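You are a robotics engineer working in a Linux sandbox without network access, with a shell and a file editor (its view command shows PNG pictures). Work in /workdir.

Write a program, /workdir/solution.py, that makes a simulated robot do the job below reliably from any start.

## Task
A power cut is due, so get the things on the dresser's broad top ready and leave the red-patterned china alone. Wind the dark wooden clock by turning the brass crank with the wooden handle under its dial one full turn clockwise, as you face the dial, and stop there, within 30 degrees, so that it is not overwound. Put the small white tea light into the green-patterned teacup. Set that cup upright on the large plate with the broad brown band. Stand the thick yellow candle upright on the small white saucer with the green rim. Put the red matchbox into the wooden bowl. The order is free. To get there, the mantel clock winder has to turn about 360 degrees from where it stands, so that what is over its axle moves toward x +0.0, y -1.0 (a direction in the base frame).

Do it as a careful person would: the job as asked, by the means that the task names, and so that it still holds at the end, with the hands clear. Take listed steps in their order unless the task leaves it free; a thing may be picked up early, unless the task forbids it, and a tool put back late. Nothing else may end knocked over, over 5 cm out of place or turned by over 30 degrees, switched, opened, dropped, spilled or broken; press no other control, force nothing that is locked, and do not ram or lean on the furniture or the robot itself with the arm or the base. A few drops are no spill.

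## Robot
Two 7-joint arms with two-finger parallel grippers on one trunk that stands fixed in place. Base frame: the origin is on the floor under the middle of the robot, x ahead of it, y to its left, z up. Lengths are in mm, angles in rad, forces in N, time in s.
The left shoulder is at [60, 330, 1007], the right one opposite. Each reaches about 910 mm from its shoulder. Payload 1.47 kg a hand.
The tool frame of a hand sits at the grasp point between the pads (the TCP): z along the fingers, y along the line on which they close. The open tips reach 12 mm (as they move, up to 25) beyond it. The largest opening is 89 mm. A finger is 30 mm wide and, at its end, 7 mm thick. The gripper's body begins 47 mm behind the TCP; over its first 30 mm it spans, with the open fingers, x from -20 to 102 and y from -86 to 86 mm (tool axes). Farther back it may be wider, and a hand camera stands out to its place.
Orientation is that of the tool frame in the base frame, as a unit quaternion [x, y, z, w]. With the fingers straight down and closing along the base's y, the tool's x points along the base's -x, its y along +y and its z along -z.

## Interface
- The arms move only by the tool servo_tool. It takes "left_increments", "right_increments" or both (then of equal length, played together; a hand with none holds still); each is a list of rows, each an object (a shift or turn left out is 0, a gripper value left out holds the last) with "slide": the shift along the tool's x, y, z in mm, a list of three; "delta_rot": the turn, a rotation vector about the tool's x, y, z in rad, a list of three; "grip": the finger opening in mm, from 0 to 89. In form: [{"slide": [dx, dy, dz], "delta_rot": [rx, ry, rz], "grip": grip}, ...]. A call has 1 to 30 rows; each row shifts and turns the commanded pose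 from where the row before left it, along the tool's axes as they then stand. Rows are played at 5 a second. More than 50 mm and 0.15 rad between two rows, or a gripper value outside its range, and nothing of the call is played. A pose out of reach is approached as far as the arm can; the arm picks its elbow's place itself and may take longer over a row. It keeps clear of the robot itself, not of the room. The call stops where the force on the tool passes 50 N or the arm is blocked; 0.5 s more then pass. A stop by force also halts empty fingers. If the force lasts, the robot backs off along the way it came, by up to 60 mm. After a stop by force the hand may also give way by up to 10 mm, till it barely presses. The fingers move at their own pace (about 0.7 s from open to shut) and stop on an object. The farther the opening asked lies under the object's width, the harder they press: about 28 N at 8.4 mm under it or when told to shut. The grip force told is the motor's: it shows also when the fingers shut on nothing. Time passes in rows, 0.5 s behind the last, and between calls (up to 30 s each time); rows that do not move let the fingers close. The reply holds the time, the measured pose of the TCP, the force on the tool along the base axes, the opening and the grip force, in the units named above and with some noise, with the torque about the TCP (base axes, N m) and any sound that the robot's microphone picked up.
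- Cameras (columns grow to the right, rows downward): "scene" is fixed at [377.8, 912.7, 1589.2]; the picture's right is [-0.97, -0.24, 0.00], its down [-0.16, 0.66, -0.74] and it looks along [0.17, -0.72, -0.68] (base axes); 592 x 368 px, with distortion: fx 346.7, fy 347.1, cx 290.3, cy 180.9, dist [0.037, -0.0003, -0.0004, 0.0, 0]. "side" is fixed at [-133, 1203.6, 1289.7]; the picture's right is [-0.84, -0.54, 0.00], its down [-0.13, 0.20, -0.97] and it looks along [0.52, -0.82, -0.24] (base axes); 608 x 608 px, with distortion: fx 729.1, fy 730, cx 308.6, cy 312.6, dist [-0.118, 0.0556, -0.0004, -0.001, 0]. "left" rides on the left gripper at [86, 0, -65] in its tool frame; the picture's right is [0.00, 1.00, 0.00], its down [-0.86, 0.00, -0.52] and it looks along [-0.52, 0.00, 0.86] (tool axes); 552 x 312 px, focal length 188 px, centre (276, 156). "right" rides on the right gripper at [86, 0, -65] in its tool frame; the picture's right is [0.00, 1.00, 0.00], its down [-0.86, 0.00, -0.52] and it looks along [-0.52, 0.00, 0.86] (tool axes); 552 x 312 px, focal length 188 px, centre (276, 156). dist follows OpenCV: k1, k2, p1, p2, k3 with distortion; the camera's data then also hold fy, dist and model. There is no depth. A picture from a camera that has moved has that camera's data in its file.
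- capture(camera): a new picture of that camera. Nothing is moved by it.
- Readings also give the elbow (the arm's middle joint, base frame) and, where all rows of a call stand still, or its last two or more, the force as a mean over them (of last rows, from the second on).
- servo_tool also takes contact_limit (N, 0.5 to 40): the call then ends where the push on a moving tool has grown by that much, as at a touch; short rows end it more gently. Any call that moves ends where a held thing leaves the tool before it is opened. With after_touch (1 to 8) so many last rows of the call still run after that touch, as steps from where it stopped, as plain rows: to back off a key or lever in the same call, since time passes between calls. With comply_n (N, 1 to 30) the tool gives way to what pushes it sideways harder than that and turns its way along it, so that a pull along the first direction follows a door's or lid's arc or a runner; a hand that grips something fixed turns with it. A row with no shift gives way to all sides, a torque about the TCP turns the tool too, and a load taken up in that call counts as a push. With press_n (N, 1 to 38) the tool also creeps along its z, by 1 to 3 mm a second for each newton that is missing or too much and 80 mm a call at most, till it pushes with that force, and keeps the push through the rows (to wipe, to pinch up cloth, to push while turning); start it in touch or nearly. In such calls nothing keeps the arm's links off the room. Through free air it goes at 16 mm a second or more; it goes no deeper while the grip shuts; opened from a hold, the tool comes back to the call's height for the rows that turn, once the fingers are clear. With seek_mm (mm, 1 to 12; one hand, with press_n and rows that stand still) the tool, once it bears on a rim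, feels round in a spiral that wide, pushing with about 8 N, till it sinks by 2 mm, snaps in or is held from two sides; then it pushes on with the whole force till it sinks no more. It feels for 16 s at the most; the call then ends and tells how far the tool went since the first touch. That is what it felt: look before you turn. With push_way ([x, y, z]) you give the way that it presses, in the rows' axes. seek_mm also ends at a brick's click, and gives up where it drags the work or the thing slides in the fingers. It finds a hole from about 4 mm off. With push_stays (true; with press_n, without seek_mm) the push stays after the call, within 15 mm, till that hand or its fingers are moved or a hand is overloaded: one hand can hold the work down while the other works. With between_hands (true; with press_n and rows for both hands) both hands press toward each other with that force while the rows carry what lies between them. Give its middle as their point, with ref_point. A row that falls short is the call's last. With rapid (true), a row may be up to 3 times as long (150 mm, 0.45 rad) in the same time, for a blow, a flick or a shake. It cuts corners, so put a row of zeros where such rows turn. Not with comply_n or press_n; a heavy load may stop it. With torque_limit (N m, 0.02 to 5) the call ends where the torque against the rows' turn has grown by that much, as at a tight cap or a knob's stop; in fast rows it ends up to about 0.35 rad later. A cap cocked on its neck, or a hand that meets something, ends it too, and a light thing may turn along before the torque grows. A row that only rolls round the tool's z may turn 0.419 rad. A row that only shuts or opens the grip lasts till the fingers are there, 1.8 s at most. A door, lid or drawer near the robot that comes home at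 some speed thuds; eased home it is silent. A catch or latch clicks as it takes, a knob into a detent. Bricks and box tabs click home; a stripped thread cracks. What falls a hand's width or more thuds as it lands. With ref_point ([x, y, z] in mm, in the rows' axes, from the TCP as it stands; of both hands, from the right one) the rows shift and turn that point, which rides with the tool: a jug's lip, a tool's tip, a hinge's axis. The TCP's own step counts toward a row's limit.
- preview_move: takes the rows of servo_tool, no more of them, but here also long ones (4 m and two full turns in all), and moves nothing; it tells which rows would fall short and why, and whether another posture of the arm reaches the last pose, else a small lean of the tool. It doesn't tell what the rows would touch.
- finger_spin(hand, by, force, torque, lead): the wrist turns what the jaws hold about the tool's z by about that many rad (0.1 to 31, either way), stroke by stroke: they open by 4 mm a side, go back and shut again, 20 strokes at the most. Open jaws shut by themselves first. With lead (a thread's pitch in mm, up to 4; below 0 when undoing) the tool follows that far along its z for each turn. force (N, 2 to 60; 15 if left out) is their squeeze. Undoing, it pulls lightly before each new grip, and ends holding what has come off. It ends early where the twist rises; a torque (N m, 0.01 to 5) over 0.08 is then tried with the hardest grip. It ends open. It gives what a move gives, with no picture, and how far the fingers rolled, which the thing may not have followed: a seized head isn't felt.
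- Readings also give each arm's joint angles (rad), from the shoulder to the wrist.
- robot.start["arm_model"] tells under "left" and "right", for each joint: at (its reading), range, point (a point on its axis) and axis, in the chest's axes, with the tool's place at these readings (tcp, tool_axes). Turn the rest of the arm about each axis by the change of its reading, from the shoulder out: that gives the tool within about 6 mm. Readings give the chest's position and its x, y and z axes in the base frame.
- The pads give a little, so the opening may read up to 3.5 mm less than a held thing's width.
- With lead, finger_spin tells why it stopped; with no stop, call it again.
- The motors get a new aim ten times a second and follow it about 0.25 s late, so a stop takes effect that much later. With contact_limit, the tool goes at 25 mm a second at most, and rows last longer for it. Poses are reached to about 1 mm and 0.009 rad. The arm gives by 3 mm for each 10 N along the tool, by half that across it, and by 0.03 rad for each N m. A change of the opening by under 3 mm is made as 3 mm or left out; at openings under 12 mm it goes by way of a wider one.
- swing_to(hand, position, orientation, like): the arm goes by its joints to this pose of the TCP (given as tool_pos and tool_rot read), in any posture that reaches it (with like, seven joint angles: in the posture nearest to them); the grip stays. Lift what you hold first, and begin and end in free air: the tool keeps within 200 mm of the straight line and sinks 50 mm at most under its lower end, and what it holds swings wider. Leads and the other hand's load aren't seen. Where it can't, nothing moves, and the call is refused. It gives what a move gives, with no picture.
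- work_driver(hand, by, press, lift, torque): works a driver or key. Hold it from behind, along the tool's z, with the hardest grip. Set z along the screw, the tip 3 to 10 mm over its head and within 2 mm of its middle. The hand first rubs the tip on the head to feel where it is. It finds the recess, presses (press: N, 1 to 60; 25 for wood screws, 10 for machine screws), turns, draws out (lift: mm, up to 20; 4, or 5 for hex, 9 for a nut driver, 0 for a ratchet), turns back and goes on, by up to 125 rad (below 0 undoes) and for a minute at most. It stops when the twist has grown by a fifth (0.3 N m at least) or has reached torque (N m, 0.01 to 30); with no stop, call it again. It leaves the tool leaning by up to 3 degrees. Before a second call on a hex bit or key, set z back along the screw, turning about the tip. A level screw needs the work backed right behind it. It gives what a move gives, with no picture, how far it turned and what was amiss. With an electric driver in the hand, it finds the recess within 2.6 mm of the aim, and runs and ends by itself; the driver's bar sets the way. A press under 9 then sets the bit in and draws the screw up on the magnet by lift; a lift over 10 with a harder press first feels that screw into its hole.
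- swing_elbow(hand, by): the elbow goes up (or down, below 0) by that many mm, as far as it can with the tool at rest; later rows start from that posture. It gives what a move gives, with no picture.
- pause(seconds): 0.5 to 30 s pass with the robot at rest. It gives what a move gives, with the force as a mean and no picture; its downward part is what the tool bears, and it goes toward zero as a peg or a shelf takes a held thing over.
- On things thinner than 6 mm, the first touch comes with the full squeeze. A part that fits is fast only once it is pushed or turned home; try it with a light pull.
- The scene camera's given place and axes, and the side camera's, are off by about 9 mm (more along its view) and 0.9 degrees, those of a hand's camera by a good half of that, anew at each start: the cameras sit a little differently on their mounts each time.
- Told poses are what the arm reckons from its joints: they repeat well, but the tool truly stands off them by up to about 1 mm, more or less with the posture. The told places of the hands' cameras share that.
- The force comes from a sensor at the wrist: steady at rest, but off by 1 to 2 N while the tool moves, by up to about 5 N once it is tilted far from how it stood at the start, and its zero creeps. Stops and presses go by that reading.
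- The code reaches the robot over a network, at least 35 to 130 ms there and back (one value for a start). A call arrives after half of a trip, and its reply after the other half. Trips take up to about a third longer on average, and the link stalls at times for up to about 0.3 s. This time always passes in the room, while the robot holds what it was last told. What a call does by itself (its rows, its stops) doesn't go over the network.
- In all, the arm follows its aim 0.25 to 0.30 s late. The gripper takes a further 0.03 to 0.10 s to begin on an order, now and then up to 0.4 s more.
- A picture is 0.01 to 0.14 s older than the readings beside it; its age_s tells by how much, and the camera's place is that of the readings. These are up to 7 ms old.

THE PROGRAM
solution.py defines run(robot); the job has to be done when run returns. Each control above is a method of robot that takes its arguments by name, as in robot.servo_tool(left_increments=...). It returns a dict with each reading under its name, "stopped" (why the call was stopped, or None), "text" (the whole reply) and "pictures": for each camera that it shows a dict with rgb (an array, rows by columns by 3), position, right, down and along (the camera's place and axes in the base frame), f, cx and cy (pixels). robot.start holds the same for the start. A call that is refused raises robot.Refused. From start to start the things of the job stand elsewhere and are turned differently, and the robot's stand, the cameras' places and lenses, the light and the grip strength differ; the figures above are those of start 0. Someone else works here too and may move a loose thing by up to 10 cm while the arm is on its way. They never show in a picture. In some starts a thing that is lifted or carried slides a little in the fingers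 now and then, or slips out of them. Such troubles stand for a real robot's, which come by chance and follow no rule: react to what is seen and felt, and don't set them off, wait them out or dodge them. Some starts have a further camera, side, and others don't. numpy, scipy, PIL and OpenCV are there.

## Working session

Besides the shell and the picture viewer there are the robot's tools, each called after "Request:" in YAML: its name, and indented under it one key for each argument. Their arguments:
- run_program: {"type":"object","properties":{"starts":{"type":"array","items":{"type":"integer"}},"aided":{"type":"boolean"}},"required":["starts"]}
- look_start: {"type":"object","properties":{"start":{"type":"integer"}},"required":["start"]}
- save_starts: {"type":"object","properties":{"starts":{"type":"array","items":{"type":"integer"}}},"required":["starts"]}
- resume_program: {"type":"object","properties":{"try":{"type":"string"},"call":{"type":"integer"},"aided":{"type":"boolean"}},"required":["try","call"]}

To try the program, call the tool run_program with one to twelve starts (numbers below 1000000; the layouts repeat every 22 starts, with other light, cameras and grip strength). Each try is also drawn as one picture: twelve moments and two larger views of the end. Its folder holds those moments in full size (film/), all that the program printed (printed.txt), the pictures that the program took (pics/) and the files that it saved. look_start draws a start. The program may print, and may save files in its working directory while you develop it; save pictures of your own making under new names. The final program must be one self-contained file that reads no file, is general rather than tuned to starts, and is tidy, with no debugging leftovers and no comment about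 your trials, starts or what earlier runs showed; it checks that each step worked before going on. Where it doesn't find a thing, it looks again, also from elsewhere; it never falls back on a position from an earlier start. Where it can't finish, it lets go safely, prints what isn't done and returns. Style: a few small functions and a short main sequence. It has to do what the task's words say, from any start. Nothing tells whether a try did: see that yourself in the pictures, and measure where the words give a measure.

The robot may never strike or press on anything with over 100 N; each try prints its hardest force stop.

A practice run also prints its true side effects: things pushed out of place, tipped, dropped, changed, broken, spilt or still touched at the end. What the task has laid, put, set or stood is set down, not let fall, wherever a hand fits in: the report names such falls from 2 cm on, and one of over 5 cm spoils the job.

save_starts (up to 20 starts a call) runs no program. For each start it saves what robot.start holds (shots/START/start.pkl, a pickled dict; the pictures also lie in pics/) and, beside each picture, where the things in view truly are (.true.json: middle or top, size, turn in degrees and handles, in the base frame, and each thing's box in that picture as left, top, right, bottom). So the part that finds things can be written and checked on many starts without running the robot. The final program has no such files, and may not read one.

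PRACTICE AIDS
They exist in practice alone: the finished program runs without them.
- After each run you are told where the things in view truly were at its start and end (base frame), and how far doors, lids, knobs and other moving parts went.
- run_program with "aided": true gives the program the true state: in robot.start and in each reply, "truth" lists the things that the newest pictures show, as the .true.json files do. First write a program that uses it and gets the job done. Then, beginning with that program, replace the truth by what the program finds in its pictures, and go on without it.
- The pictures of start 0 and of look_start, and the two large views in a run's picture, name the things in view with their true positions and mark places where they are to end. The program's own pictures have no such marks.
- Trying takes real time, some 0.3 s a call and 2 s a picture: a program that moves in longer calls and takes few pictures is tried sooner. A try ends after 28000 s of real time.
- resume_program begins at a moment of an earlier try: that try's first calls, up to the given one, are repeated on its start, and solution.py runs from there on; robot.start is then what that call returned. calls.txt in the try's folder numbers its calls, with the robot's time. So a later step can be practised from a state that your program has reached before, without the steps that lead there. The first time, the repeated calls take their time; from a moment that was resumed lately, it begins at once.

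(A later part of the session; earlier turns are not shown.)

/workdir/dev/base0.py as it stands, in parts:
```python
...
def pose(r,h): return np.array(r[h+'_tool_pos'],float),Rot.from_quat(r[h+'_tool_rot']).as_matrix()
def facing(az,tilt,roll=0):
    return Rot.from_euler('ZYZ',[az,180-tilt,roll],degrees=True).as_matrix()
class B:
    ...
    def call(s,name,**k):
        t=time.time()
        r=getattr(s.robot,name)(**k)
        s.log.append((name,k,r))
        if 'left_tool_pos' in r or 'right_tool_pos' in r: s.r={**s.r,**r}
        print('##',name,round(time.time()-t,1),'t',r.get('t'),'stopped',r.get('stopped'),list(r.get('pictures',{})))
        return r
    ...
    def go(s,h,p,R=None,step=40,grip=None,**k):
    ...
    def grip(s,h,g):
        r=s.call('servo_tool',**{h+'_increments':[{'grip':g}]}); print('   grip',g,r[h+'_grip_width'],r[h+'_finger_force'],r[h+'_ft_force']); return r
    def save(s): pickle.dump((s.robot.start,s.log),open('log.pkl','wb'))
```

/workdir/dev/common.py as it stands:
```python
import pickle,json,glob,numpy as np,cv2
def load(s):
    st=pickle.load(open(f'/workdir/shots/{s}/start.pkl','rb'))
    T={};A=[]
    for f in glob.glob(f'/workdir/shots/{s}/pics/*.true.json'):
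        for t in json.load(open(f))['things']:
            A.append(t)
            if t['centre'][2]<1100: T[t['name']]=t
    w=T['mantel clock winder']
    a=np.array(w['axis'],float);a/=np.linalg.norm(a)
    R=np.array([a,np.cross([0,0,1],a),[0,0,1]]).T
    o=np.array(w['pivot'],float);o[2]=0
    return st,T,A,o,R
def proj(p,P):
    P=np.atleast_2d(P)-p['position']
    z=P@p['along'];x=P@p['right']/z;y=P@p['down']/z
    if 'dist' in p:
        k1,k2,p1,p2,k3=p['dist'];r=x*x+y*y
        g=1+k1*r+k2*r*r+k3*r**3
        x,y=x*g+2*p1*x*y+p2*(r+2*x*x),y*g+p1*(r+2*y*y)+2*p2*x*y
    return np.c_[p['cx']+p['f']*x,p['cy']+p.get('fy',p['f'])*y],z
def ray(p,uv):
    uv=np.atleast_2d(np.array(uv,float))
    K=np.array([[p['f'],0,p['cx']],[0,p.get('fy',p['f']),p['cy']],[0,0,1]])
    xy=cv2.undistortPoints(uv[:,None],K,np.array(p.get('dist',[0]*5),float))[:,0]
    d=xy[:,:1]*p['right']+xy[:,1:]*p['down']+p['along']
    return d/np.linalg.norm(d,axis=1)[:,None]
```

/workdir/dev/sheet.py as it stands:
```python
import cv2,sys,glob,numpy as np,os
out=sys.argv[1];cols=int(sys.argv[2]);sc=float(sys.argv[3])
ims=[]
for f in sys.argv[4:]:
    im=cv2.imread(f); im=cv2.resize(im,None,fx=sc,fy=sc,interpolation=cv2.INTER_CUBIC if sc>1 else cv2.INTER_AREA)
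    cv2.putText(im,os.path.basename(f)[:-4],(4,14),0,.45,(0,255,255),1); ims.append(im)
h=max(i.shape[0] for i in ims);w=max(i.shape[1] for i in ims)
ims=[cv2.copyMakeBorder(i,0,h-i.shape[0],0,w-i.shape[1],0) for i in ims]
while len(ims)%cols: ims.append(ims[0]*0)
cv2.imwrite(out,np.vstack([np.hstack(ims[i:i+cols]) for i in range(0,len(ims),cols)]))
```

Request:
run_program:
  starts: [0]
  aided: true

```text
start 0: the program ran to its end; ended at 47 s after 47 calls; force stops 0; side effects: none; picture: runs/005_start0/film.png
truly, at the start (base frame, mm): mantel clock winder middle [484.0, 580.0, 951.0], turned to 0.0 degrees (shut 0.0, open 360.0); tea light middle [517.0, 312.0, 907.0], turned 176.0 degrees; teacup middle [586.0, 187.0, 932.0], turned 10.0 degrees; brown-rimmed plate middle [589.0, -7.0, 908.0], turned 177.0 degrees; candle middle [614.0, -219.0, 945.0], turned 108.0 degrees; saucer middle [575.0, 185.0, 905.0], turned 8.0 degrees; matchbox middle [855.0, -141.0, 908.0], turned 25.0 degrees; wooden dish middle [876.0, 141.0, 923.0], turned 169.0 degrees; mantel clock middle [580.0, 580.0, 1022.0], turned -90.0 degrees; pencil middle [702.0, 500.0, 993.0], turned 180.0 degrees; pencil middle [715.0, 487.0, 993.0], turned -90.0 degrees; pencil middle [715.0, 513.0, 993.0], turned 90.0 degrees; pencil middle [728.0, 500.0, 993.0], turned 0.0 degrees; pencil vase middle [715.0, 500.0, 963.0], turned 0.0 degrees
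truly, at the end (base frame, mm): mantel clock winder middle [484.0, 583.0, 952.0], turned to 368.8 degrees (shut 0.0, open 360.0); tea light middle [517.0, 312.0, 907.0], turned 176.0 degrees; teacup middle [586.0, 187.0, 932.0], turned 10.0 degrees; brown-rimmed plate middle [589.0, -7.0, 908.0], turned 177.0 degrees; candle middle [614.0, -219.0, 945.0], turned 108.0 degrees; saucer middle [575.0, 185.0, 905.0], turned 8.0 degrees; matchbox middle [855.0, -141.0, 908.0], turned 25.0 degrees; wooden dish middle [876.0, 141.0, 923.0], turned 169.0 degrees; mantel clock middle [580.0, 580.0, 1022.0], turned -90.0 degrees; pencil middle [702.0, 500.0, 993.0], turned 180.0 degrees; pencil middle [715.0, 513.0, 993.0], turned 90.0 degrees; pencil vase middle [715.0, 500.0, 963.0], turned 0.0 degrees; pencil middle [715.0, 487.0, 993.0], turned -90.0 degrees; pencil middle [728.0, 500.0, 993.0], turned 0.0 degrees; dresser left drawer middle [683.0, 492.0, 769.0], slid to 0.0 (shut 0.0, open 336.0)
truly, parts that move: mantel clock winder turns from 0 (shut) to 360 (open) degrees: 0 at the start, 0 to 368.8 on the way, 368.8 at the end; dresser left drawer slides from 0 (shut) to 336 (open) mm: 0 at the start, 0 to 0 on the way, 0 at the end
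tool 1.3 t 23.4 stopped None []
   err [ 0.2 -0.6 -1.1] [-0.002  0.    -0.004] [0.686, -1.3, -1.349, 2.634, 1.133, -0.258, -2.335] [3.9, -1.4, -1.5] 0.0
## servo_tool 1.5 t 25.2 stopped None []
## capture 0.4 t None stopped None ['left']
120 [0.2 1.5 0.7] [5.0, 0.6, -0.3] [-0.02, 0.36, -0.09] 0.0 [120.4] [[580.0, 580.0, 1022.0]] []
## servo_tool 1.3 t 27.1 stopped None []
## capture 0.4 t None stopped None ['left']
150 [ 0.  -0.3  0.2] [4.8, 1.0, 0.4] [-0.03, 0.34, -0.1] 0.0 [152.0] [[580.0, 580.0, 1022.0]] []
## servo_tool 1.2 t 28.9 stopped None []
## capture 0.6 t None stopped None ['left']
180 [-0.2 -0.4 -0.2] [4.6, 1.1, 0.6] [-0.02, 0.38, -0.09] 0.0 [187.9] [[580.0, 580.0, 1022.0]] []
## servo_tool 1.2 t 30.8 stopped None []
## capture 0.4 t None stopped None ['left']
210 [-0.3  0.5 -0.3] [5.1, 1.1, 0.6] [-0.02, 0.32, -0.11] 0.0 [208.9] [[580.0, 580.0, 1022.0]] []
## servo_tool 1.2 t 32.7 stopped None []
## capture 0.4 t None stopped None ['left']
240 [ 0.9 -1.1  0.4] [5.2, 0.0, 1.1] [-0.03, 0.39, -0.1] 0.0 [241.3] [[580.0, 580.0, 1022.0]] []
## servo_tool 1.2 t 34.5 stopped None []
## capture 0.6 t None stopped None ['left']
270 [-0.5 -0.1 -0.3] [4.8, 0.1, 1.1] [-0.03, 0.38, -0.11] 0.0 [276.8] [[580.0, 580.0, 1022.0]] []
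## capture 0.7 t None stopped None ['side']
## servo_tool 0.8 t 35.9 stopped None []
   err [0.6 0.9 0.4] [-0.001 -0.001 -0.006] [0.604, -1.157, -1.059, 2.69, 1.288, -0.248, -2.178] [5.3, 0.0, 1.0] 0.0
## pause 1.3 t 38.4 stopped None []
## capture 0.4 t None stopped None ['left']
released [280.5]
## servo_tool 1.3 t 40.1 stopped None []
   err [-0.6  0.1 -0.6] [-0.001 -0.004  0.002] [0.681, -1.293, -1.089, 2.761, 1.171, -0.405, -2.129] [4.9, 0.1, 0.9] 0.0
## servo_tool 1.5 t 41.9 stopped None []
## capture 0.4 t None stopped None ['left']
300 [-0.1 -0.8  0.5] [4.9, 0.1, 1.0] [-0.03, 0.36, -0.09] 0.0 [299.2] [[580.0, 580.0, 1022.0]] []
## servo_tool 1.5 t 43.9 stopped None []
## capture 0.4 t None stopped None ['left']
330 [ 0.2 -0.   0.1] [4.9, -0.6, 0.9] [-0.05, 0.37, -0.13] 0.0 [329.1] [[580.0, 580.0, 1022.0]] []
## servo_tool 1.4 t 45.8 stopped None []
## capture 0.6 t None stopped None ['left']
360 [0.1 0.4 0. ] [4.4, -2.0, 1.2] [-0.02, 0.32, -0.1] 0.0 [368.0] [[580.0, 580.0, 1022.0]] []
## capture 0.7 t None stopped None ['side']
## servo_tool 0.8 t 47.1 stopped None []
   err [ 0.2 -0.7 -0.6] [0.005 0.003 0.004] [0.044, -1.094, -0.925, 2.964, 1.197, 0.112, -2.1] [5.0, -0.2, 0.8] 0.0
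## capture 0.4 t None stopped None ['left']
```

```bash
cd /workdir/runs/005_start0/; grep -v '^##' printed.txt | cut -c1-200
```

```text
   grip 0 0.0 22.9 [-0.1, -0.1, -0.1]
[-0.058, -0.949, -0.876, 2.845, 1.112, 0.304, -1.97]
   err [-0.1 -0.3 -0.5] [-0.008 -0.001  0.004] [0.304, -1.204, -1.091, 2.89, 1.41, -0.098, -2.416] [5.0, -1.0, 0.8] 0.0
   err [ 0.2  0.6 -0.4] [0.007 0.    0.   ] [0.787, -1.536, -1.251, 2.819, 1.004, -0.613, -2.199] [4.7, 0.0, 0.6] 0.0
0 [ 0.1  0.2 -0.2] [6.2, -2.3, 0.4] [-0.03, 0.35, -0.11] 0.0 [7.7] [[580.0, 580.0, 1022.0]] []
30 [-0.4 -0.6  1. ] [5.3, -2.9, 1.9] [0.02, 0.33, -0.07] 0.0 [30.5] [[580.0, 580.0, 1022.0]] []
60 [ 0.2 -1.1 -0.4] [4.9, -4.8, 0.5] [0.06, 0.32, -0.05] 0.0 [58.7] [[580.0, 580.0, 1022.0]] []
90 [-0.1  2.8  0.1] [3.8, -0.6, -0.7] [0.0, 0.31, -0.08] 0.0 [98.4] [[580.0, 580.0, 1022.0]] []
   err [-0.2 -1.1  0.2] [0.    0.    0.003] [0.716, -1.426, -1.365, 2.688, 1.066, -0.382, -2.346] [4.9, 0.2, 0.9] 0.0
released [92.7]
   err [ 0.2 -0.6 -1.1] [-0.002  0.    -0.004] [0.686, -1.3, -1.349, 2.634, 1.133, -0.258, -2.335] [3.9, -1.4, -1.5] 0.0
120 [0.2 1.5 0.7] [5.0, 0.6, -0.3] [-0.02, 0.36, -0.09] 0.0 [120.4] [[580.0, 580.0, 1022.0]] []
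150 [ 0.  -0.3  0.2] [4.8, 1.0, 0.4] [-0.03, 0.34, -0.1] 0.0 [152.0] [[580.0, 580.0, 1022.0]] []
180 [-0.2 -0.4 -0.2] [4.6, 1.1, 0.6] [-0.02, 0.38, -0.09] 0.0 [187.9] [[580.0, 580.0, 1022.0]] []
210 [-0.3  0.5 -0.3] [5.1, 1.1, 0.6] [-0.02, 0.32, -0.11] 0.0 [208.9] [[580.0, 580.0, 1022.0]] []
240 [ 0.9 -1.1  0.4] [5.2, 0.0, 1.1] [-0.03, 0.39, -0.1] 0.0 [241.3] [[580.0, 580.0, 1022.0]] []
270 [-0.5 -0.1 -0.3] [4.8, 0.1, 1.1] [-0.03, 0.38, -0.11] 0.0 [276.8] [[580.0, 580.0, 1022.0]] []
   err [0.6 0.9 0.4] [-0.001 -0.001 -0.006] [0.604, -1.157, -1.059, 2.69, 1.288, -0.248, -2.178] [5.3, 0.0, 1.0] 0.0
released [280.5]
   err [-0.6  0.1 -0.6] [-0.001 -0.004  0.002] [0.681, -1.293, -1.089, 2.761, 1.171, -0.405, -2.129] [4.9, 0.1, 0.9] 0.0
300 [-0.1 -0.8  0.5] [4.9, 0.1, 1.0] [-0.03, 0.36, -0.09] 0.0 [299.2] [[580.0, 580.0, 1022.0]] []
330 [ 0.2 -0.   0.1] [4.9, -0.6, 0.9] [-0.05, 0.37, -0.13] 0.0 [329.1] [[580.0, 580.0, 1022.0]] []
360 [0.1 0.4 0. ] [4.4, -2.0, 1.2] [-0.02, 0.32, -0.1] 0.0 [368.0] [[580.0, 580.0, 1022.0]] []
   err [ 0.2 -0.7 -0.6] [0.005 0.003 0.004] [0.044, -1.094, -0.925, 2.964, 1.197, 0.112, -2.1] [5.0, -0.2, 0.8] 0.0
```

```bash
cd /workdir; cat dev/base0.py > solution.py; cat >> solution.py <<'E'
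def tr(r,name):
    return [t for t in r['truth'] if t['name']==name and t['centre'][2]<1100]
def ext(w): return np.sqrt(55**2-(35.5-(89-w)/2)**2)-30
def run(robot):
    b=B(robot); T={}
    def see(*cams):
        for c in cams:
            r=b.call('capture',camera=c)
            for t in r['truth']:
                if t['centre'][2]<1100: T[t['name']]=t
    def show(n): print('  >>',n,{k:T[n][k] for k in('centre','yaw','tilt','foot_top_z')})
    def down(h,d,lim=3):
        r=b.go(h,pose(b.r,h)[0]-[0,0,d],step=3,contact_limit=lim); print('  touch at',r[h+'_tool_pos'],r['stopped'])
    try:
        R=facing(0,0,180); see('scene')
        b.go('right',[350,-330,1150])
        b.call('swing_to',hand='left',position=[480,330,1100],orientation=Rot.from_matrix(R).as_quat().tolist(),like=[-1,0,0.5,2,0.5,1,-0.6]); see('left')
        b.go('left',[720,300,1050],R); see('left')
        for g in (89,60,38,0):
            b.go('left',[720,300,940],R); b.grip('left',g); down('left',40); print(g,ext(g))
        b.go('left',[720,300,1030],R,grip=89)
        b.go('left',np.r_[T['tea light']['centre'][:2],1030],R); see('left'); 
        b.go('left',np.r_[T['tea light']['centre'][:2],990],R); see('left'); show('tea light')
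        b.go('left',np.r_[T['tea light']['centre'][:2],990],R,grip=56); see('left')
        b.go('left',np.r_[T['tea light']['centre'][:2],906+24],R,step=15); see('left')
        b.grip('left',28); see('left')
        b.go('left',pose(b.r,'left')[0]+[0,0,75],R,step=15); see('left'); show('tea light')
        cup=np.array(T['teacup']['centre'][:2])-13*np.array([np.cos(.175),np.sin(.175)])
        b.go('left',np.r_[cup,1005],R,step=20); see('left','side')
        down('left',80,2); see('left','side'); show('tea light'); show('teacup')
        b.go('left',pose(b.r,'left')[0]+[0,0,3],R)
        b.grip('left',42); see('left'); show('tea light'); show('teacup')
        b.go('left',np.r_[cup,1030],R,step=15); b.grip('left',89); see('left'); show('tea light'); show('teacup')
        R2=facing(10,0,180)
        b.go('left',np.r_[cup,1030],R2)
        b.go('left',np.r_[cup,955],R2,step=10); see('left','side')
        b.grip('left',64); see('left','side'); show('teacup')
        b.go('left',np.r_[cup,985],R2,step=10); see('left','side'); show('teacup')
        pl=np.array(T['brown-rimmed plate']['centre'][:2])
        b.go('left',np.r_[pl,985],R2,step=20); see('left','side'); show('teacup'); b.call('pause',seconds=1); print(b.r['left_mean force'])
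        down('left',40,2); see('left'); show('teacup')
        b.grip('left',89); b.go('left',np.r_[pl,1050],R2,step=15); see('left'); show('teacup'); show('tea light')
        b.go('left',[480,330,1100],R); see('left')
        b.call('swing_to',hand='right',position=[480,-230,1120],orientation=Rot.from_matrix(R).as_quat().tolist(),like=[0.5,0,0,2,0,1.5,0.6]); see('right')
        b.go('left',[330,480,1150],R)
        ca=np.array(T['candle']['centre'][:2])
        b.go('right',np.r_[ca,1080],R); see('right'); ca=np.array(T['candle']['centre'][:2])
        b.go('right',np.r_[ca,1050],R);b.go('right',np.r_[ca,970],R,step=15); see('right')
        b.grip('right',48); b.go('right',np.r_[ca,1060],R,step=15); see('right'); show('candle'); b.call('pause',seconds=1); print(b.r['right_mean force'])
        sa=np.array(T['saucer']['centre'][:2])
        b.go('right',np.r_[sa,1060],R,step=30); see('right'); b.go('right',np.r_[sa,990],R,step=15); down('right',40,2); see('right'); show('candle')
        b.grip('right',89); b.go('right',np.r_[sa,1080],R,step=15); see('right'); show('candle')
        R3=facing(25,30,180)
        b.go('right',[650,-100,1080],facing(10,30,180)); see('right')
        mb=np.array(T['matchbox']['centre'])
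        b.go('right',mb+[-80,0,100],R3,grip=60); see('right','side');mb=np.array(T['matchbox']['centre'])
        b.go('right',mb+[-8,-3,60],R3); see('right','side')
        b.go('right',mb+[-8,-3,24],R3,step=10,contact_limit=5); see('right')
        b.grip('right',27); b.go('right',mb+[-8,-3,80],R3,step=10); see('right'); show('matchbox')
        b.go('right',[760,100,1000],R3); see('right','scene'); show('matchbox')
    finally: b.save()
E
```

```text
(no output)
```

Request:
run_program:
  starts: [0]
  aided: true

```text
start 0: the program ran to its end; ended at 107 s after 100 calls; force stops 4, the hardest at 61 N; side effects: candle was let fall 3 cm into its place; picture: runs/006_start0/film.png
truly, at the start (base frame, mm): mantel clock winder middle [484.0, 580.0, 951.0], turned to 0.0 degrees (shut 0.0, open 360.0); tea light middle [517.0, 312.0, 907.0], turned 176.0 degrees; teacup middle [586.0, 187.0, 932.0], turned 10.0 degrees; brown-rimmed plate middle [589.0, -7.0, 908.0], turned 177.0 degrees; candle middle [614.0, -219.0, 945.0], turned 108.0 degrees; saucer middle [575.0, 185.0, 905.0], turned 8.0 degrees; matchbox middle [855.0, -141.0, 908.0], turned 25.0 degrees; wooden dish middle [876.0, 141.0, 923.0], turned 169.0 degrees; mantel clock middle [580.0, 580.0, 1022.0], turned -90.0 degrees; pencil middle [702.0, 500.0, 993.0], turned 180.0 degrees; pencil middle [715.0, 487.0, 993.0], turned -90.0 degrees; pencil middle [715.0, 513.0, 993.0], turned 90.0 degrees; pencil middle [728.0, 500.0, 993.0], turned 0.0 degrees; pencil vase middle [715.0, 500.0, 963.0], turned 0.0 degrees
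truly, at the end (base frame, mm): mantel clock winder middle [484.0, 580.0, 951.0], turned to 0.0 degrees (shut 0.0, open 360.0); teacup middle [584.0, -23.0, 932.0], turned -3.0 degrees; brown-rimmed plate middle [589.0, -7.0, 908.0], turned 177.0 degrees; candle middle [586.0, 51.0, 953.0], turned 102.0 degrees; saucer middle [575.0, 185.0, 905.0], turned 8.0 degrees; matchbox middle [855.0, -141.0, 908.0], turned 25.0 degrees; wooden dish middle [876.0, 141.0, 923.0], turned 169.0 degrees; saucer middle [915.0, -113.0, 1176.0], turned -71.0 degrees; teacup middle [909.0, -122.0, 1202.0], turned -120.0 degrees; saucer middle [915.0, 32.0, 1176.0], turned -80.0 degrees; teacup middle [910.0, 23.0, 1202.0], turned -117.0 degrees; dresser right drawer middle [683.0, 8.0, 769.0], slid to 0.0 (shut 0.0, open 336.0); mantel clock middle [580.0, 580.0, 1022.0], turned -90.0 degrees; saucer middle [915.0, 177.0, 1176.0], turned -28.0 degrees; teacup middle [909.0, 168.0, 1202.0], turned -120.0 degrees; pencil middle [702.0, 500.0, 993.0], turned 180.0 degrees
truly, parts that move: mantel clock winder turns from 0 (shut) to 360 (open) degrees: 0 at the start, 0 to 0 on the way, 0 at the end; dresser left drawer slides from 0 (shut) to 336 (open) mm: 0 at the start, 0 to 0 on the way, 0 at the end; dresser right drawer slides from 0 (shut) to 336 (open) mm: 0 at the start, 0 to 0 on the way, 0 at the end
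, 'foot_top_z': [903.0, 1003.0]}
## servo_tool 1.0 t 99.7 stopped None []
   err [-1.5  0.1  0.5] [-0.002  0.002  0.002] [0.59, 0.15, -0.202, 1.737, -0.122, 0.747, 0.293] [0.3, 0.3, 0.1] 88.8
## capture 0.4 t None stopped None ['right']
## servo_tool 0.8 t 101.3 stopped stopped in row 4 (right hand): the force on the tool passed its limit at 50 N (the readings are from after the stop); the commanded pose is now the measured one []
   err [-31.1  14.6  18.5] [-0.036 -0.002  0.041] [0.375, 0.459, -0.122, 1.461, 0.148, 0.707, -0.192] [-1.4, -0.7, 0.0] 60.0
## capture 0.4 t None stopped None ['right']
## capture 0.8 t None stopped None ['side']
## servo_tool 0.5 t 102.4 stopped stopped in row 3 (right hand): the force on the tool passed its limit at 52 N (the readings are from after the stop); the commanded pose is now the measured one []
   err [-92.6  18.2  54.6] [-0.046  0.101  0.017] [0.365, 0.449, -0.103, 1.546, 0.169, 0.529, -0.239] [-1.0, 0.0, -2.0] 60.0
## capture 0.5 t None stopped None ['right']
## capture 0.9 t None stopped None ['side']
## servo_tool 0.4 t 103.2 stopped stopped in row 1 (right hand): the force on the tool changed by as much as was asked; the commanded pose now lies on the row's line, as far along as the tool got []
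   err [-93.6  18.4  90.8] [-0.039  0.073  0.023] [0.361, 0.457, -0.103, 1.515, 0.169, 0.579, -0.234] [-1.6, -0.3, -0.1] 60.0
## capture 0.3 t None stopped None ['right']
## servo_tool 0.5 t 104.5 stopped None []
   grip 27 26.8 0.0 [-3.4, -1.0, 0.1]
## servo_tool 0.7 t 105.9 stopped stopped in row 5 (right hand): the force on the tool passed its limit at 61 N (the readings are from after the stop); the commanded pose is now the measured one []
   err [-84.7  17.2  34.1] [-0.044  0.146 -0.019] [0.333, 0.457, -0.072, 1.562, 0.197, 0.461, -0.309] [-0.7, -0.1, 0.0] 26.8
## capture 0.4 t None stopped None ['right']
  >> matchbox {'centre': [855.0, -141.0, 908.0], 'yaw': 25.0, 'tilt': 0, 'foot_top_z': [900.0, 916.0]}
## servo_tool 0.6 t 106.9 stopped stopped in row 2 (right hand): the force on the tool passed its limit at 50 N (the readings are from after the stop); the commanded pose is now the measured one []
   err [   1.2 -220.5   20.6] [-0.039  0.135 -0.005] [0.347, 0.466, -0.079, 1.543, 0.187, 0.483, -0.279] [0.0, 0.2, -0.2] 26.8
## capture 0.3 t None stopped None ['right']
## capture 0.5 t None stopped None ['scene']
  >> matchbox {'centre': [855.0, -141.0, 908.0], 'yaw': 25.0, 'tilt': 0, 'foot_top_z': [900.0, 916.0]}
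```

```bash
cd /workdir/runs/006_start0/; grep -v -E '^##.*None \[|err' printed.txt | cut -c1-200; ls pics | grep png | tr '\n' ' '
```

```text
   grip 89 88.8 0.0 [-0.2, 0.0, 0.0]
## servo_tool 1.7 t 15.7 stopped stopped in row 12 (left hand): the force on the tool changed by as much as was asked; the commanded pose now lies on the row's line, as far along as the tool got []
  touch at [722.0, 299.5, 912.3] stopped in row 12 (left hand): the force on the tool changed by as much as was asked; the commanded pose now lies on the row's line, as far along as the tool got
89 12.008927622589937
   grip 60 60.0 0.1 [-0.1, 0.1, -0.2]
## servo_tool 1.3 t 19.9 stopped stopped in row 9 (left hand): the force on the tool changed by as much as was asked; the commanded pose now lies on the row's line, as far along as the tool got []
  touch at [719.6, 299.8, 921.1] stopped in row 9 (left hand): the force on the tool changed by as much as was asked; the commanded pose now lies on the row's line, as far along as the tool got
60 20.833060108555337
   grip 38 38.0 0.1 [-0.1, -0.1, 0.0]
## servo_tool 1.0 t 23.9 stopped stopped in row 8 (left hand): the force on the tool changed by as much as was asked; the commanded pose now lies on the row's line, as far along as the tool got []
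  touch at [720.8, 300.0, 924.5] stopped in row 8 (left hand): the force on the tool changed by as much as was asked; the commanded pose now lies on the row's line, as far along as the tool got
38 24.083269131959838
   grip 0 0.0 23.3 [0.0, -0.1, 0.0]
## servo_tool 1.2 t 27.9 stopped stopped in row 8 (left hand): the force on the tool changed by as much as was asked; the commanded pose now lies on the row's line, as far along as the tool got []
  touch at [720.1, 300.5, 924.5] stopped in row 8 (left hand): the force on the tool changed by as much as was asked; the commanded pose now lies on the row's line, as far along as the tool got
0 24.258639865002145
  >> tea light {'centre': [517.0, 312.0, 907.0], 'yaw': 176.0, 'tilt': 0, 'foot_top_z': [900.0, 915.0]}
   grip 28 36.4 21.3 [-0.3, 0.0, 0.0]
  >> tea light {'centre': [517.0, 312.0, 983.0], 'yaw': 176.0, 'tilt': 1, 'foot_top_z': [975.0, 990.0]}
## servo_tool 2.4 t 46.0 stopped stopped in row 16 (left hand): the force on the tool changed by as much as was asked; the commanded pose now lies on the row's line, as far along as the tool got []
  touch at [572.9, 185.0, 963.7] stopped in row 16 (left hand): the force on the tool changed by as much as was asked; the commanded pose now lies on the row's line, as far along as the tool got
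  >> tea light {'centre': [573.0, 185.0, 941.0], 'yaw': 176.0, 'tilt': 1, 'foot_top_z': [933.0, 949.0]}
  >> teacup {'centre': [585.0, 187.0, 932.0], 'yaw': 10.0, 'tilt': 0, 'foot_top_z': [904.0, 961.0]}
   grip 42 41.2 0.0 [0.1, 0.0, 0.6]
  >> tea light {'centre': [573.0, 185.0, 918.0], 'yaw': 172.0, 'tilt': 4, 'foot_top_z': [909.0, 927.0]}
  >> teacup {'centre': [585.0, 187.0, 932.0], 'yaw': 10.0, 'tilt': 0, 'foot_top_z': [904.0, 961.0]}
   grip 89 88.8 0.0 [-0.1, 0.0, -0.3]
  >> tea light {'centre': [558.0, 187.0, 918.0], 'yaw': 164.0, 'tilt': 5, 'foot_top_z': [908.0, 928.0]}
  >> teacup {'centre': [570.0, 186.0, 932.0], 'yaw': -1.0, 'tilt': 0, 'foot_top_z': [904.0, 961.0]}
   grip 64 76.0 27.9 [-0.3, 0.0, 0.2]
  >> teacup {'centre': [571.0, 183.0, 932.0], 'yaw': -1.0, 'tilt': 0, 'foot_top_z': [904.0, 961.0]}
  >> teacup {'centre': [571.0, 183.0, 963.0], 'yaw': -1.0, 'tilt': 1, 'foot_top_z': [935.0, 992.0]}
  >> teacup {'centre': [586.0, -9.0, 962.0], 'yaw': -1.0, 'tilt': 0, 'foot_top_z': [934.0, 991.0]}
[-0.01, 0.12, -1.36]
## servo_tool 2.2 t 65.3 stopped stopped in row 13 (left hand): the force on the tool changed by as much as was asked; the commanded pose now lies on the row's line, as far along as the tool got []
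  touch at [588.6, -7.1, 954.5] stopped in row 13 (left hand): the force on the tool changed by as much as was asked; the commanded pose now lies on the row's line, as far along as the tool got
  >> teacup {'centre': [587.0, -9.0, 932.0], 'yaw': -1.0, 'tilt': 0, 'foot_top_z': [904.0, 961.0]}
   grip 89 88.8 0.0 [-0.1, 0.1, 0.0]
  >> teacup {'centre': [587.0, -9.0, 932.0], 'yaw': -1.0, 'tilt': 0, 'foot_top_z': [904.0, 961.0]}
  >> tea light {'centre': [575.0, -8.0, 918.0], 'yaw': 164.0, 'tilt': 5, 'foot_top_z': [908.0, 928.0]}
   grip 48 59.6 28.7 [0.5, 0.3, 0.3]
  >> candle {'centre': [614.0, -219.0, 1033.0], 'yaw': 109.0, 'tilt': 0, 'foot_top_z': [988.0, 1078.0]}
[-0.02, -0.19, -2.36]
  touch at [585.1, 63.3, 1013.2] None
  >> candle {'centre': [585.0, 64.0, 987.0], 'yaw': 109.0, 'tilt': 1, 'foot_top_z': [942.0, 1033.0]}
   grip 89 88.8 0.0 [0.3, 0.0, 0.1]
  >> candle {'centre': [586.0, 51.0, 953.0], 'yaw': 102.0, 'tilt': 11, 'foot_top_z': [903.0, 1003.0]}
## servo_tool 0.8 t 101.3 stopped stopped in row 4 (right hand): the force on the tool passed its limit at 50 N (the readings are from after the stop); the commanded pose is now the measured one []
## servo_tool 0.5 t 102.4 stopped stopped in row 3 (right hand): the force on the tool passed its limit at 52 N (the readings are from after the stop); the commanded pose is now the measured one []
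## servo_tool 0.4 t 103.2 stopped stopped in row 1 (right hand): the force on the tool changed by as much as was asked; the commanded pose now lies on the row's line, as far along as the tool got []
   grip 27 26.8 0.0 [-3.4, -1.0, 0.1]
## servo_tool 0.7 t 105.9 stopped stopped in row 5 (right hand): the force on the tool passed its limit at 61 N (the readings are from after the stop); the commanded pose is now the measured one []
  >> matchbox {'centre': [855.0, -141.0, 908.0], 'yaw': 25.0, 'tilt': 0, 'foot_top_z': [900.0, 916.0]}
## servo_tool 0.6 t 106.9 stopped stopped in row 2 (right hand): the force on the tool passed its limit at 50 N (the readings are from after the stop); the commanded pose is now the measured one []
  >> matchbox {'centre': [855.0, -141.0, 908.0], 'yaw': 25.0, 'tilt': 0, 'foot_top_z': [900.0, 916.0]}
000_left.png 000_right.png 000_scene.png 000_side.png 001_scene.png 005_left.png 007_left.png 026_left.png 028_left.png 031_left.png 033_left.png 035_left.png 038_left.png 040_left.png 041_side.png 044_left.png 045_side.png 048_left.png 052_left.png 055_left.png 056_side.png 058_left.png 059_side.png 062_left.png 063_side.png 065_left.png 066_side.png 070_left.png 073_left.png 076_left.png 078_right.png 082_right.png 086_right.png 089_right.png 093_right.png 096_right.png 100_right.png 102_right.png 104_right.png 105_side.png 108_right.png 109_side.png 111_right.png 114_right.png 116_right.png 117_scene.png 
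```

```bash
cd /workdir/runs/006_start0/pics; python3 /workdir/dev/sheet.py /workdir/dev/o.png 3 1 028_left.png 033_left.png 038_left.png 040_left.png 044_left.png 048_left.png 052_left.png 058_left.png 065_left.png 086_right.png 093_right.png 104_right.png;  python3 - <<'E'
import cv2,numpy as np
a=cv2.imread('/workdir/dev/o.png')
s=[cv2.resize(cv2.imread(f)[y:y+240,x:x+276],(552,480),interpolation=cv2.INTER_CUBIC) for f,x,y in [('045_side.png',150,160),('059_side.png',150,160),('105_side.png',180,100)]]
cv2.imwrite('/workdir/dev/o.png',np.vstack([a,np.hstack(s)]))
E
grep -n -B1 -A1 'grip 42\|grip 89' ../printed.txt | sed -n 5,14p | cut -c1-200
```

```text
76-## servo_tool 0.9 t 48.5 stopped None []
77:   grip 42 41.2 0.0 [0.1, 0.0, 0.6]
78-## capture 0.4 t None stopped None ['left']
--
83-## servo_tool 0.6 t 51.4 stopped None []
84:   grip 89 88.8 0.0 [-0.1, 0.0, -0.3]
85-## capture 0.6 t None stopped None ['left']
--
116-## servo_tool 0.5 t 66.4 stopped None []
117:   grip 89 88.8 0.0 [-0.1, 0.1, 0.0]
```

View /workdir/dev/o.png

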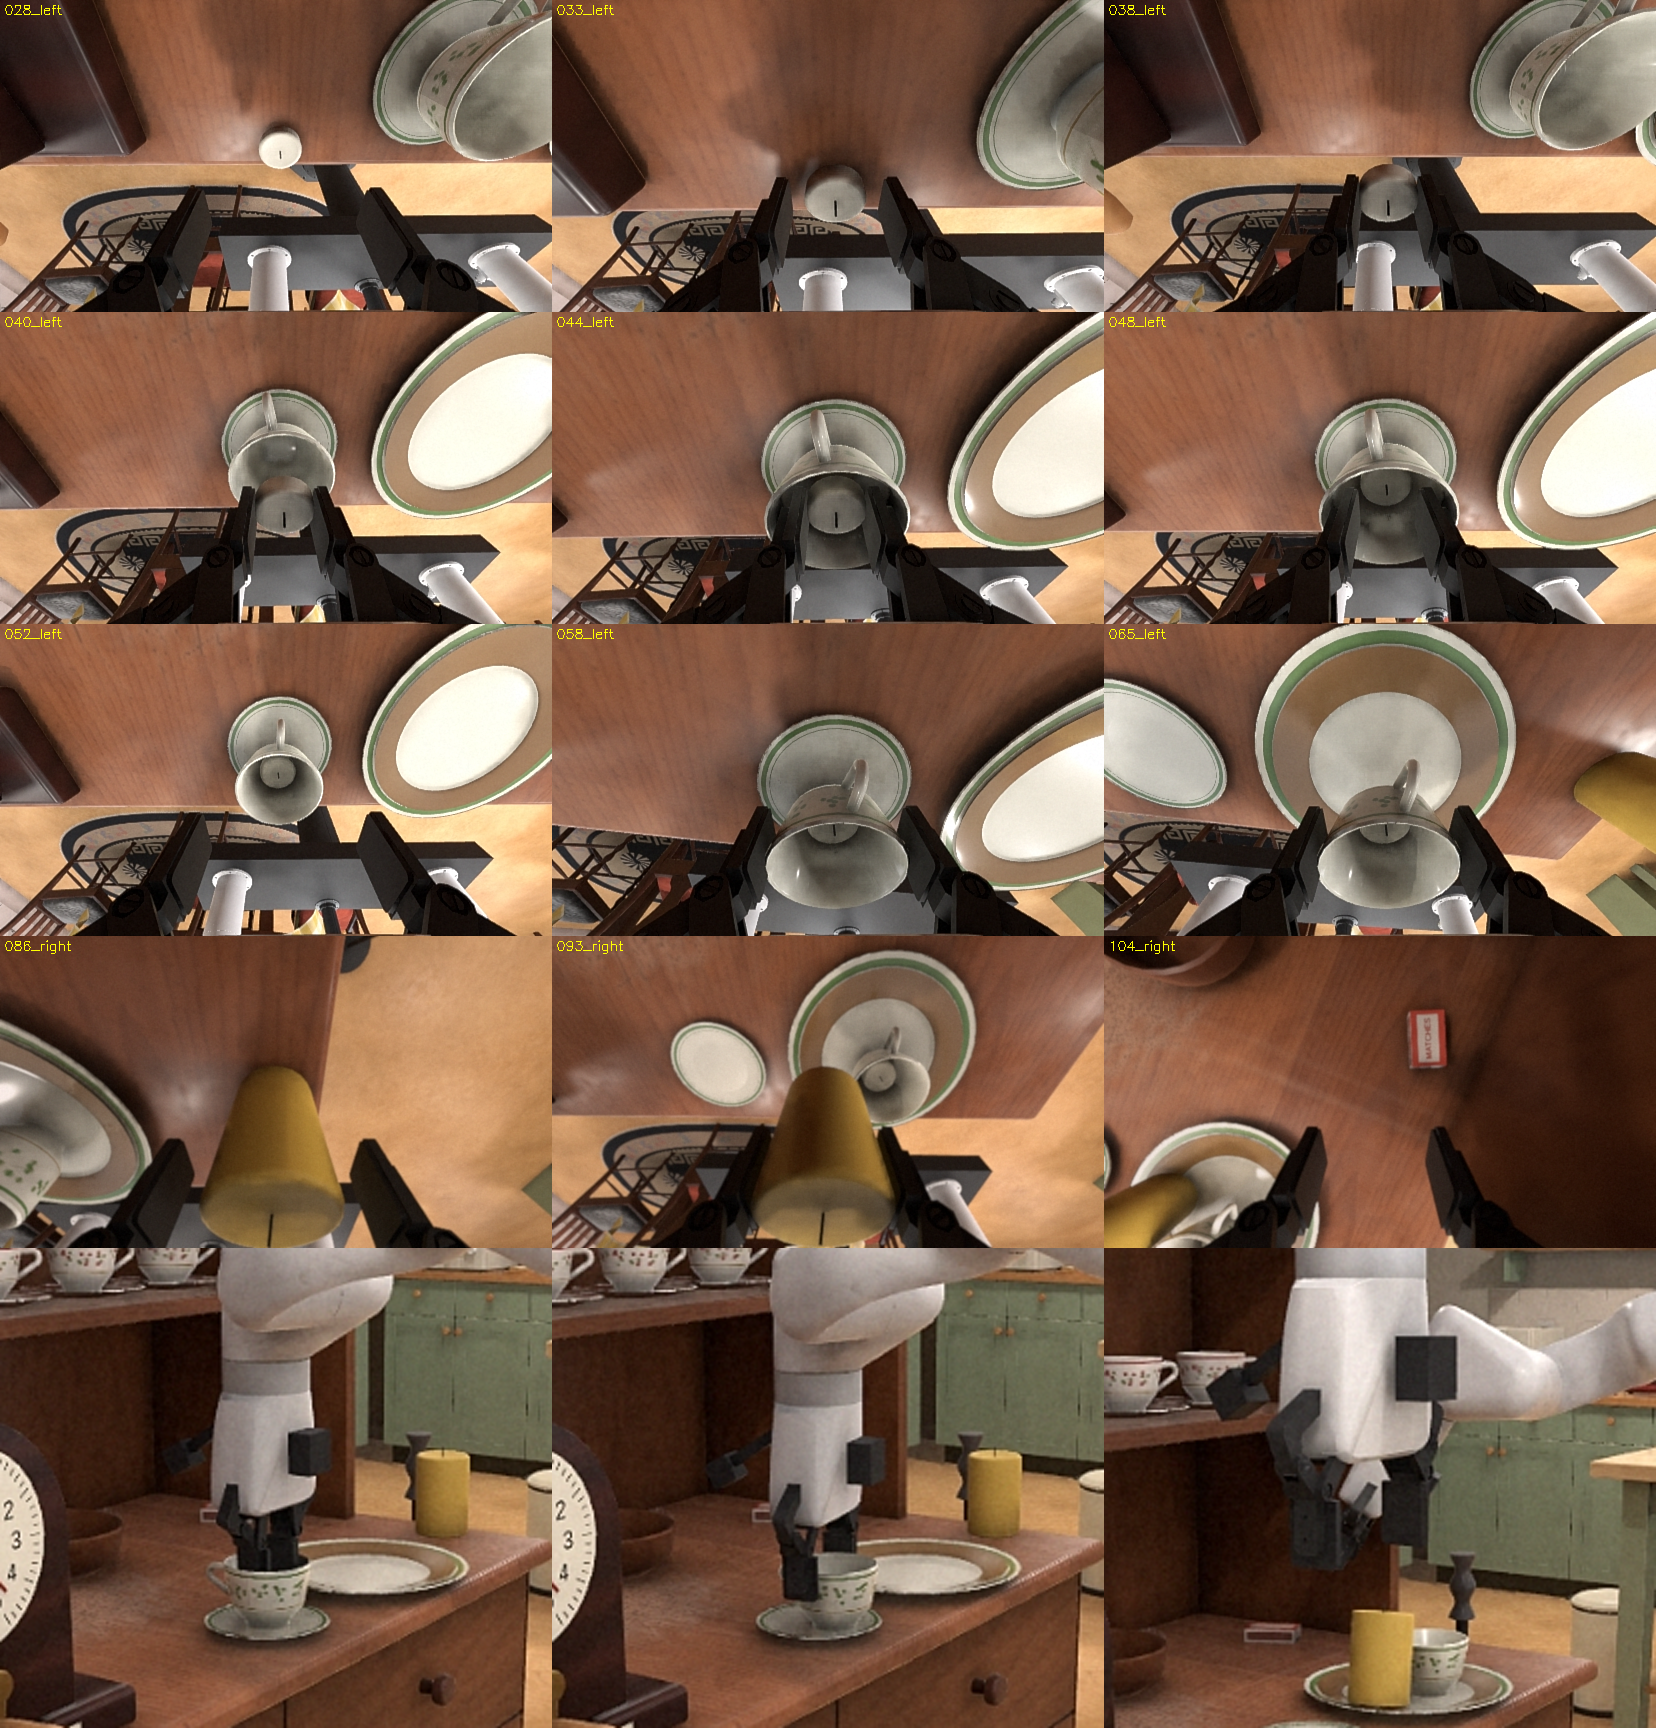

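```bash
cd /workdir/runs/006_start0/; sed -n 70,86p printed.txt | cut -c1-170; cd /workdir/dev; cat > fing.py <<'E'
from common import *
from scipy.spatial.transform import Rotation as Rot
for s in (0,1,2):
    st=load(s)[0]
    for h in('left','right'):
        p=st['pictures'][h];R=Rot.from_quat(st[h+'_tool_rot']).as_matrix()
        print(s,h,((p['position']-st[h+'_tool_pos'])@R).round(2),(p['along']@R).round(4),(p['right']@R).round(4))
start,log=pickle.load(open('../runs/003_start0/log.pkl','rb'))
ims=[r['pictures']['left']['rgb'] for n,k,r in log if n=='capture' and k['camera']=='left']
m=np.max(ims,0)[150:,:,::-1]
m2=(255*(np.mean(ims,0)/255)**.5).astype('u1')[150:,:,::-1]
cv2.imwrite('o.png',cv2.resize(np.vstack([m,m2]),None,fx=3,fy=3,interpolation=cv2.INTER_CUBIC))
E
python3 fing.py
```

```text
## capture 0.7 t None stopped None ['left']
## capture 0.7 t None stopped None ['side']
  >> tea light {'centre': [573.0, 185.0, 941.0], 'yaw': 176.0, 'tilt': 1, 'foot_top_z': [933.0, 949.0]}
  >> teacup {'centre': [585.0, 187.0, 932.0], 'yaw': 10.0, 'tilt': 0, 'foot_top_z': [904.0, 961.0]}
## servo_tool 0.5 t 46.9 stopped None []
   err [ 0.3 -0.4  0.5] [ 0.004  0.002 -0.004] [-0.195, 0.241, 0.524, 1.775, -0.134, 1.159, 0.374] [-0.2, 0.0, -0.4] 36.4
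## servo_tool 0.9 t 48.5 stopped None []
   grip 42 41.2 0.0 [0.1, 0.0, 0.6]
## capture 0.4 t None stopped None ['left']
  >> tea light {'centre': [573.0, 185.0, 918.0], 'yaw': 172.0, 'tilt': 4, 'foot_top_z': [909.0, 927.0]}
  >> teacup {'centre': [585.0, 187.0, 932.0], 'yaw': 10.0, 'tilt': 0, 'foot_top_z': [904.0, 961.0]}
## servo_tool 1.0 t 50.1 stopped None []
   err [-0.7 -0.9 -0.5] [ 0.004 -0.    -0.004] [-0.185, 0.213, 0.524, 1.628, -0.112, 1.33, 0.358] [0.2, 0.3, -1.6] 41.2
## servo_tool 0.6 t 51.4 stopped None []
   grip 89 88.8 0.0 [-0.1, 0.0, -0.3]
## capture 0.6 t None stopped None ['left']
  >> tea light {'centre': [558.0, 187.0, 918.0], 'yaw': 164.0, 'tilt': 5, 'foot_top_z': [908.0, 928.0]}
0 left [ 86.7   -0.43 -63.8 ] [-5.182e-01  6.000e-04  8.553e-01] [-0.001   1.     -0.0013]
0 right [ 85.8    0.57 -63.5 ] [-0.5172  0.0018  0.8559] [-3.0e-04  1.0e+00 -2.2e-03]
1 left [ 85.9   0.4 -64.2] [-0.5158  0.001   0.8567] [ 1.8e-03  1.0e+00 -1.0e-04]
1 right [ 86.73  -0.3  -63.83] [-0.5167  0.001   0.8561] [ 1.8e-03  1.0e+00 -1.0e-04]
2 left [ 86.8   0.7 -64.1] [-5.159e-01 -4.000e-04  8.567e-01] [0.001  1.     0.0011]
2 right [ 86.25  -0.5  -63.85] [-5.151e-01 -6.000e-04  8.572e-01] [-0.e+00  1.e+00  8.e-04]
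```

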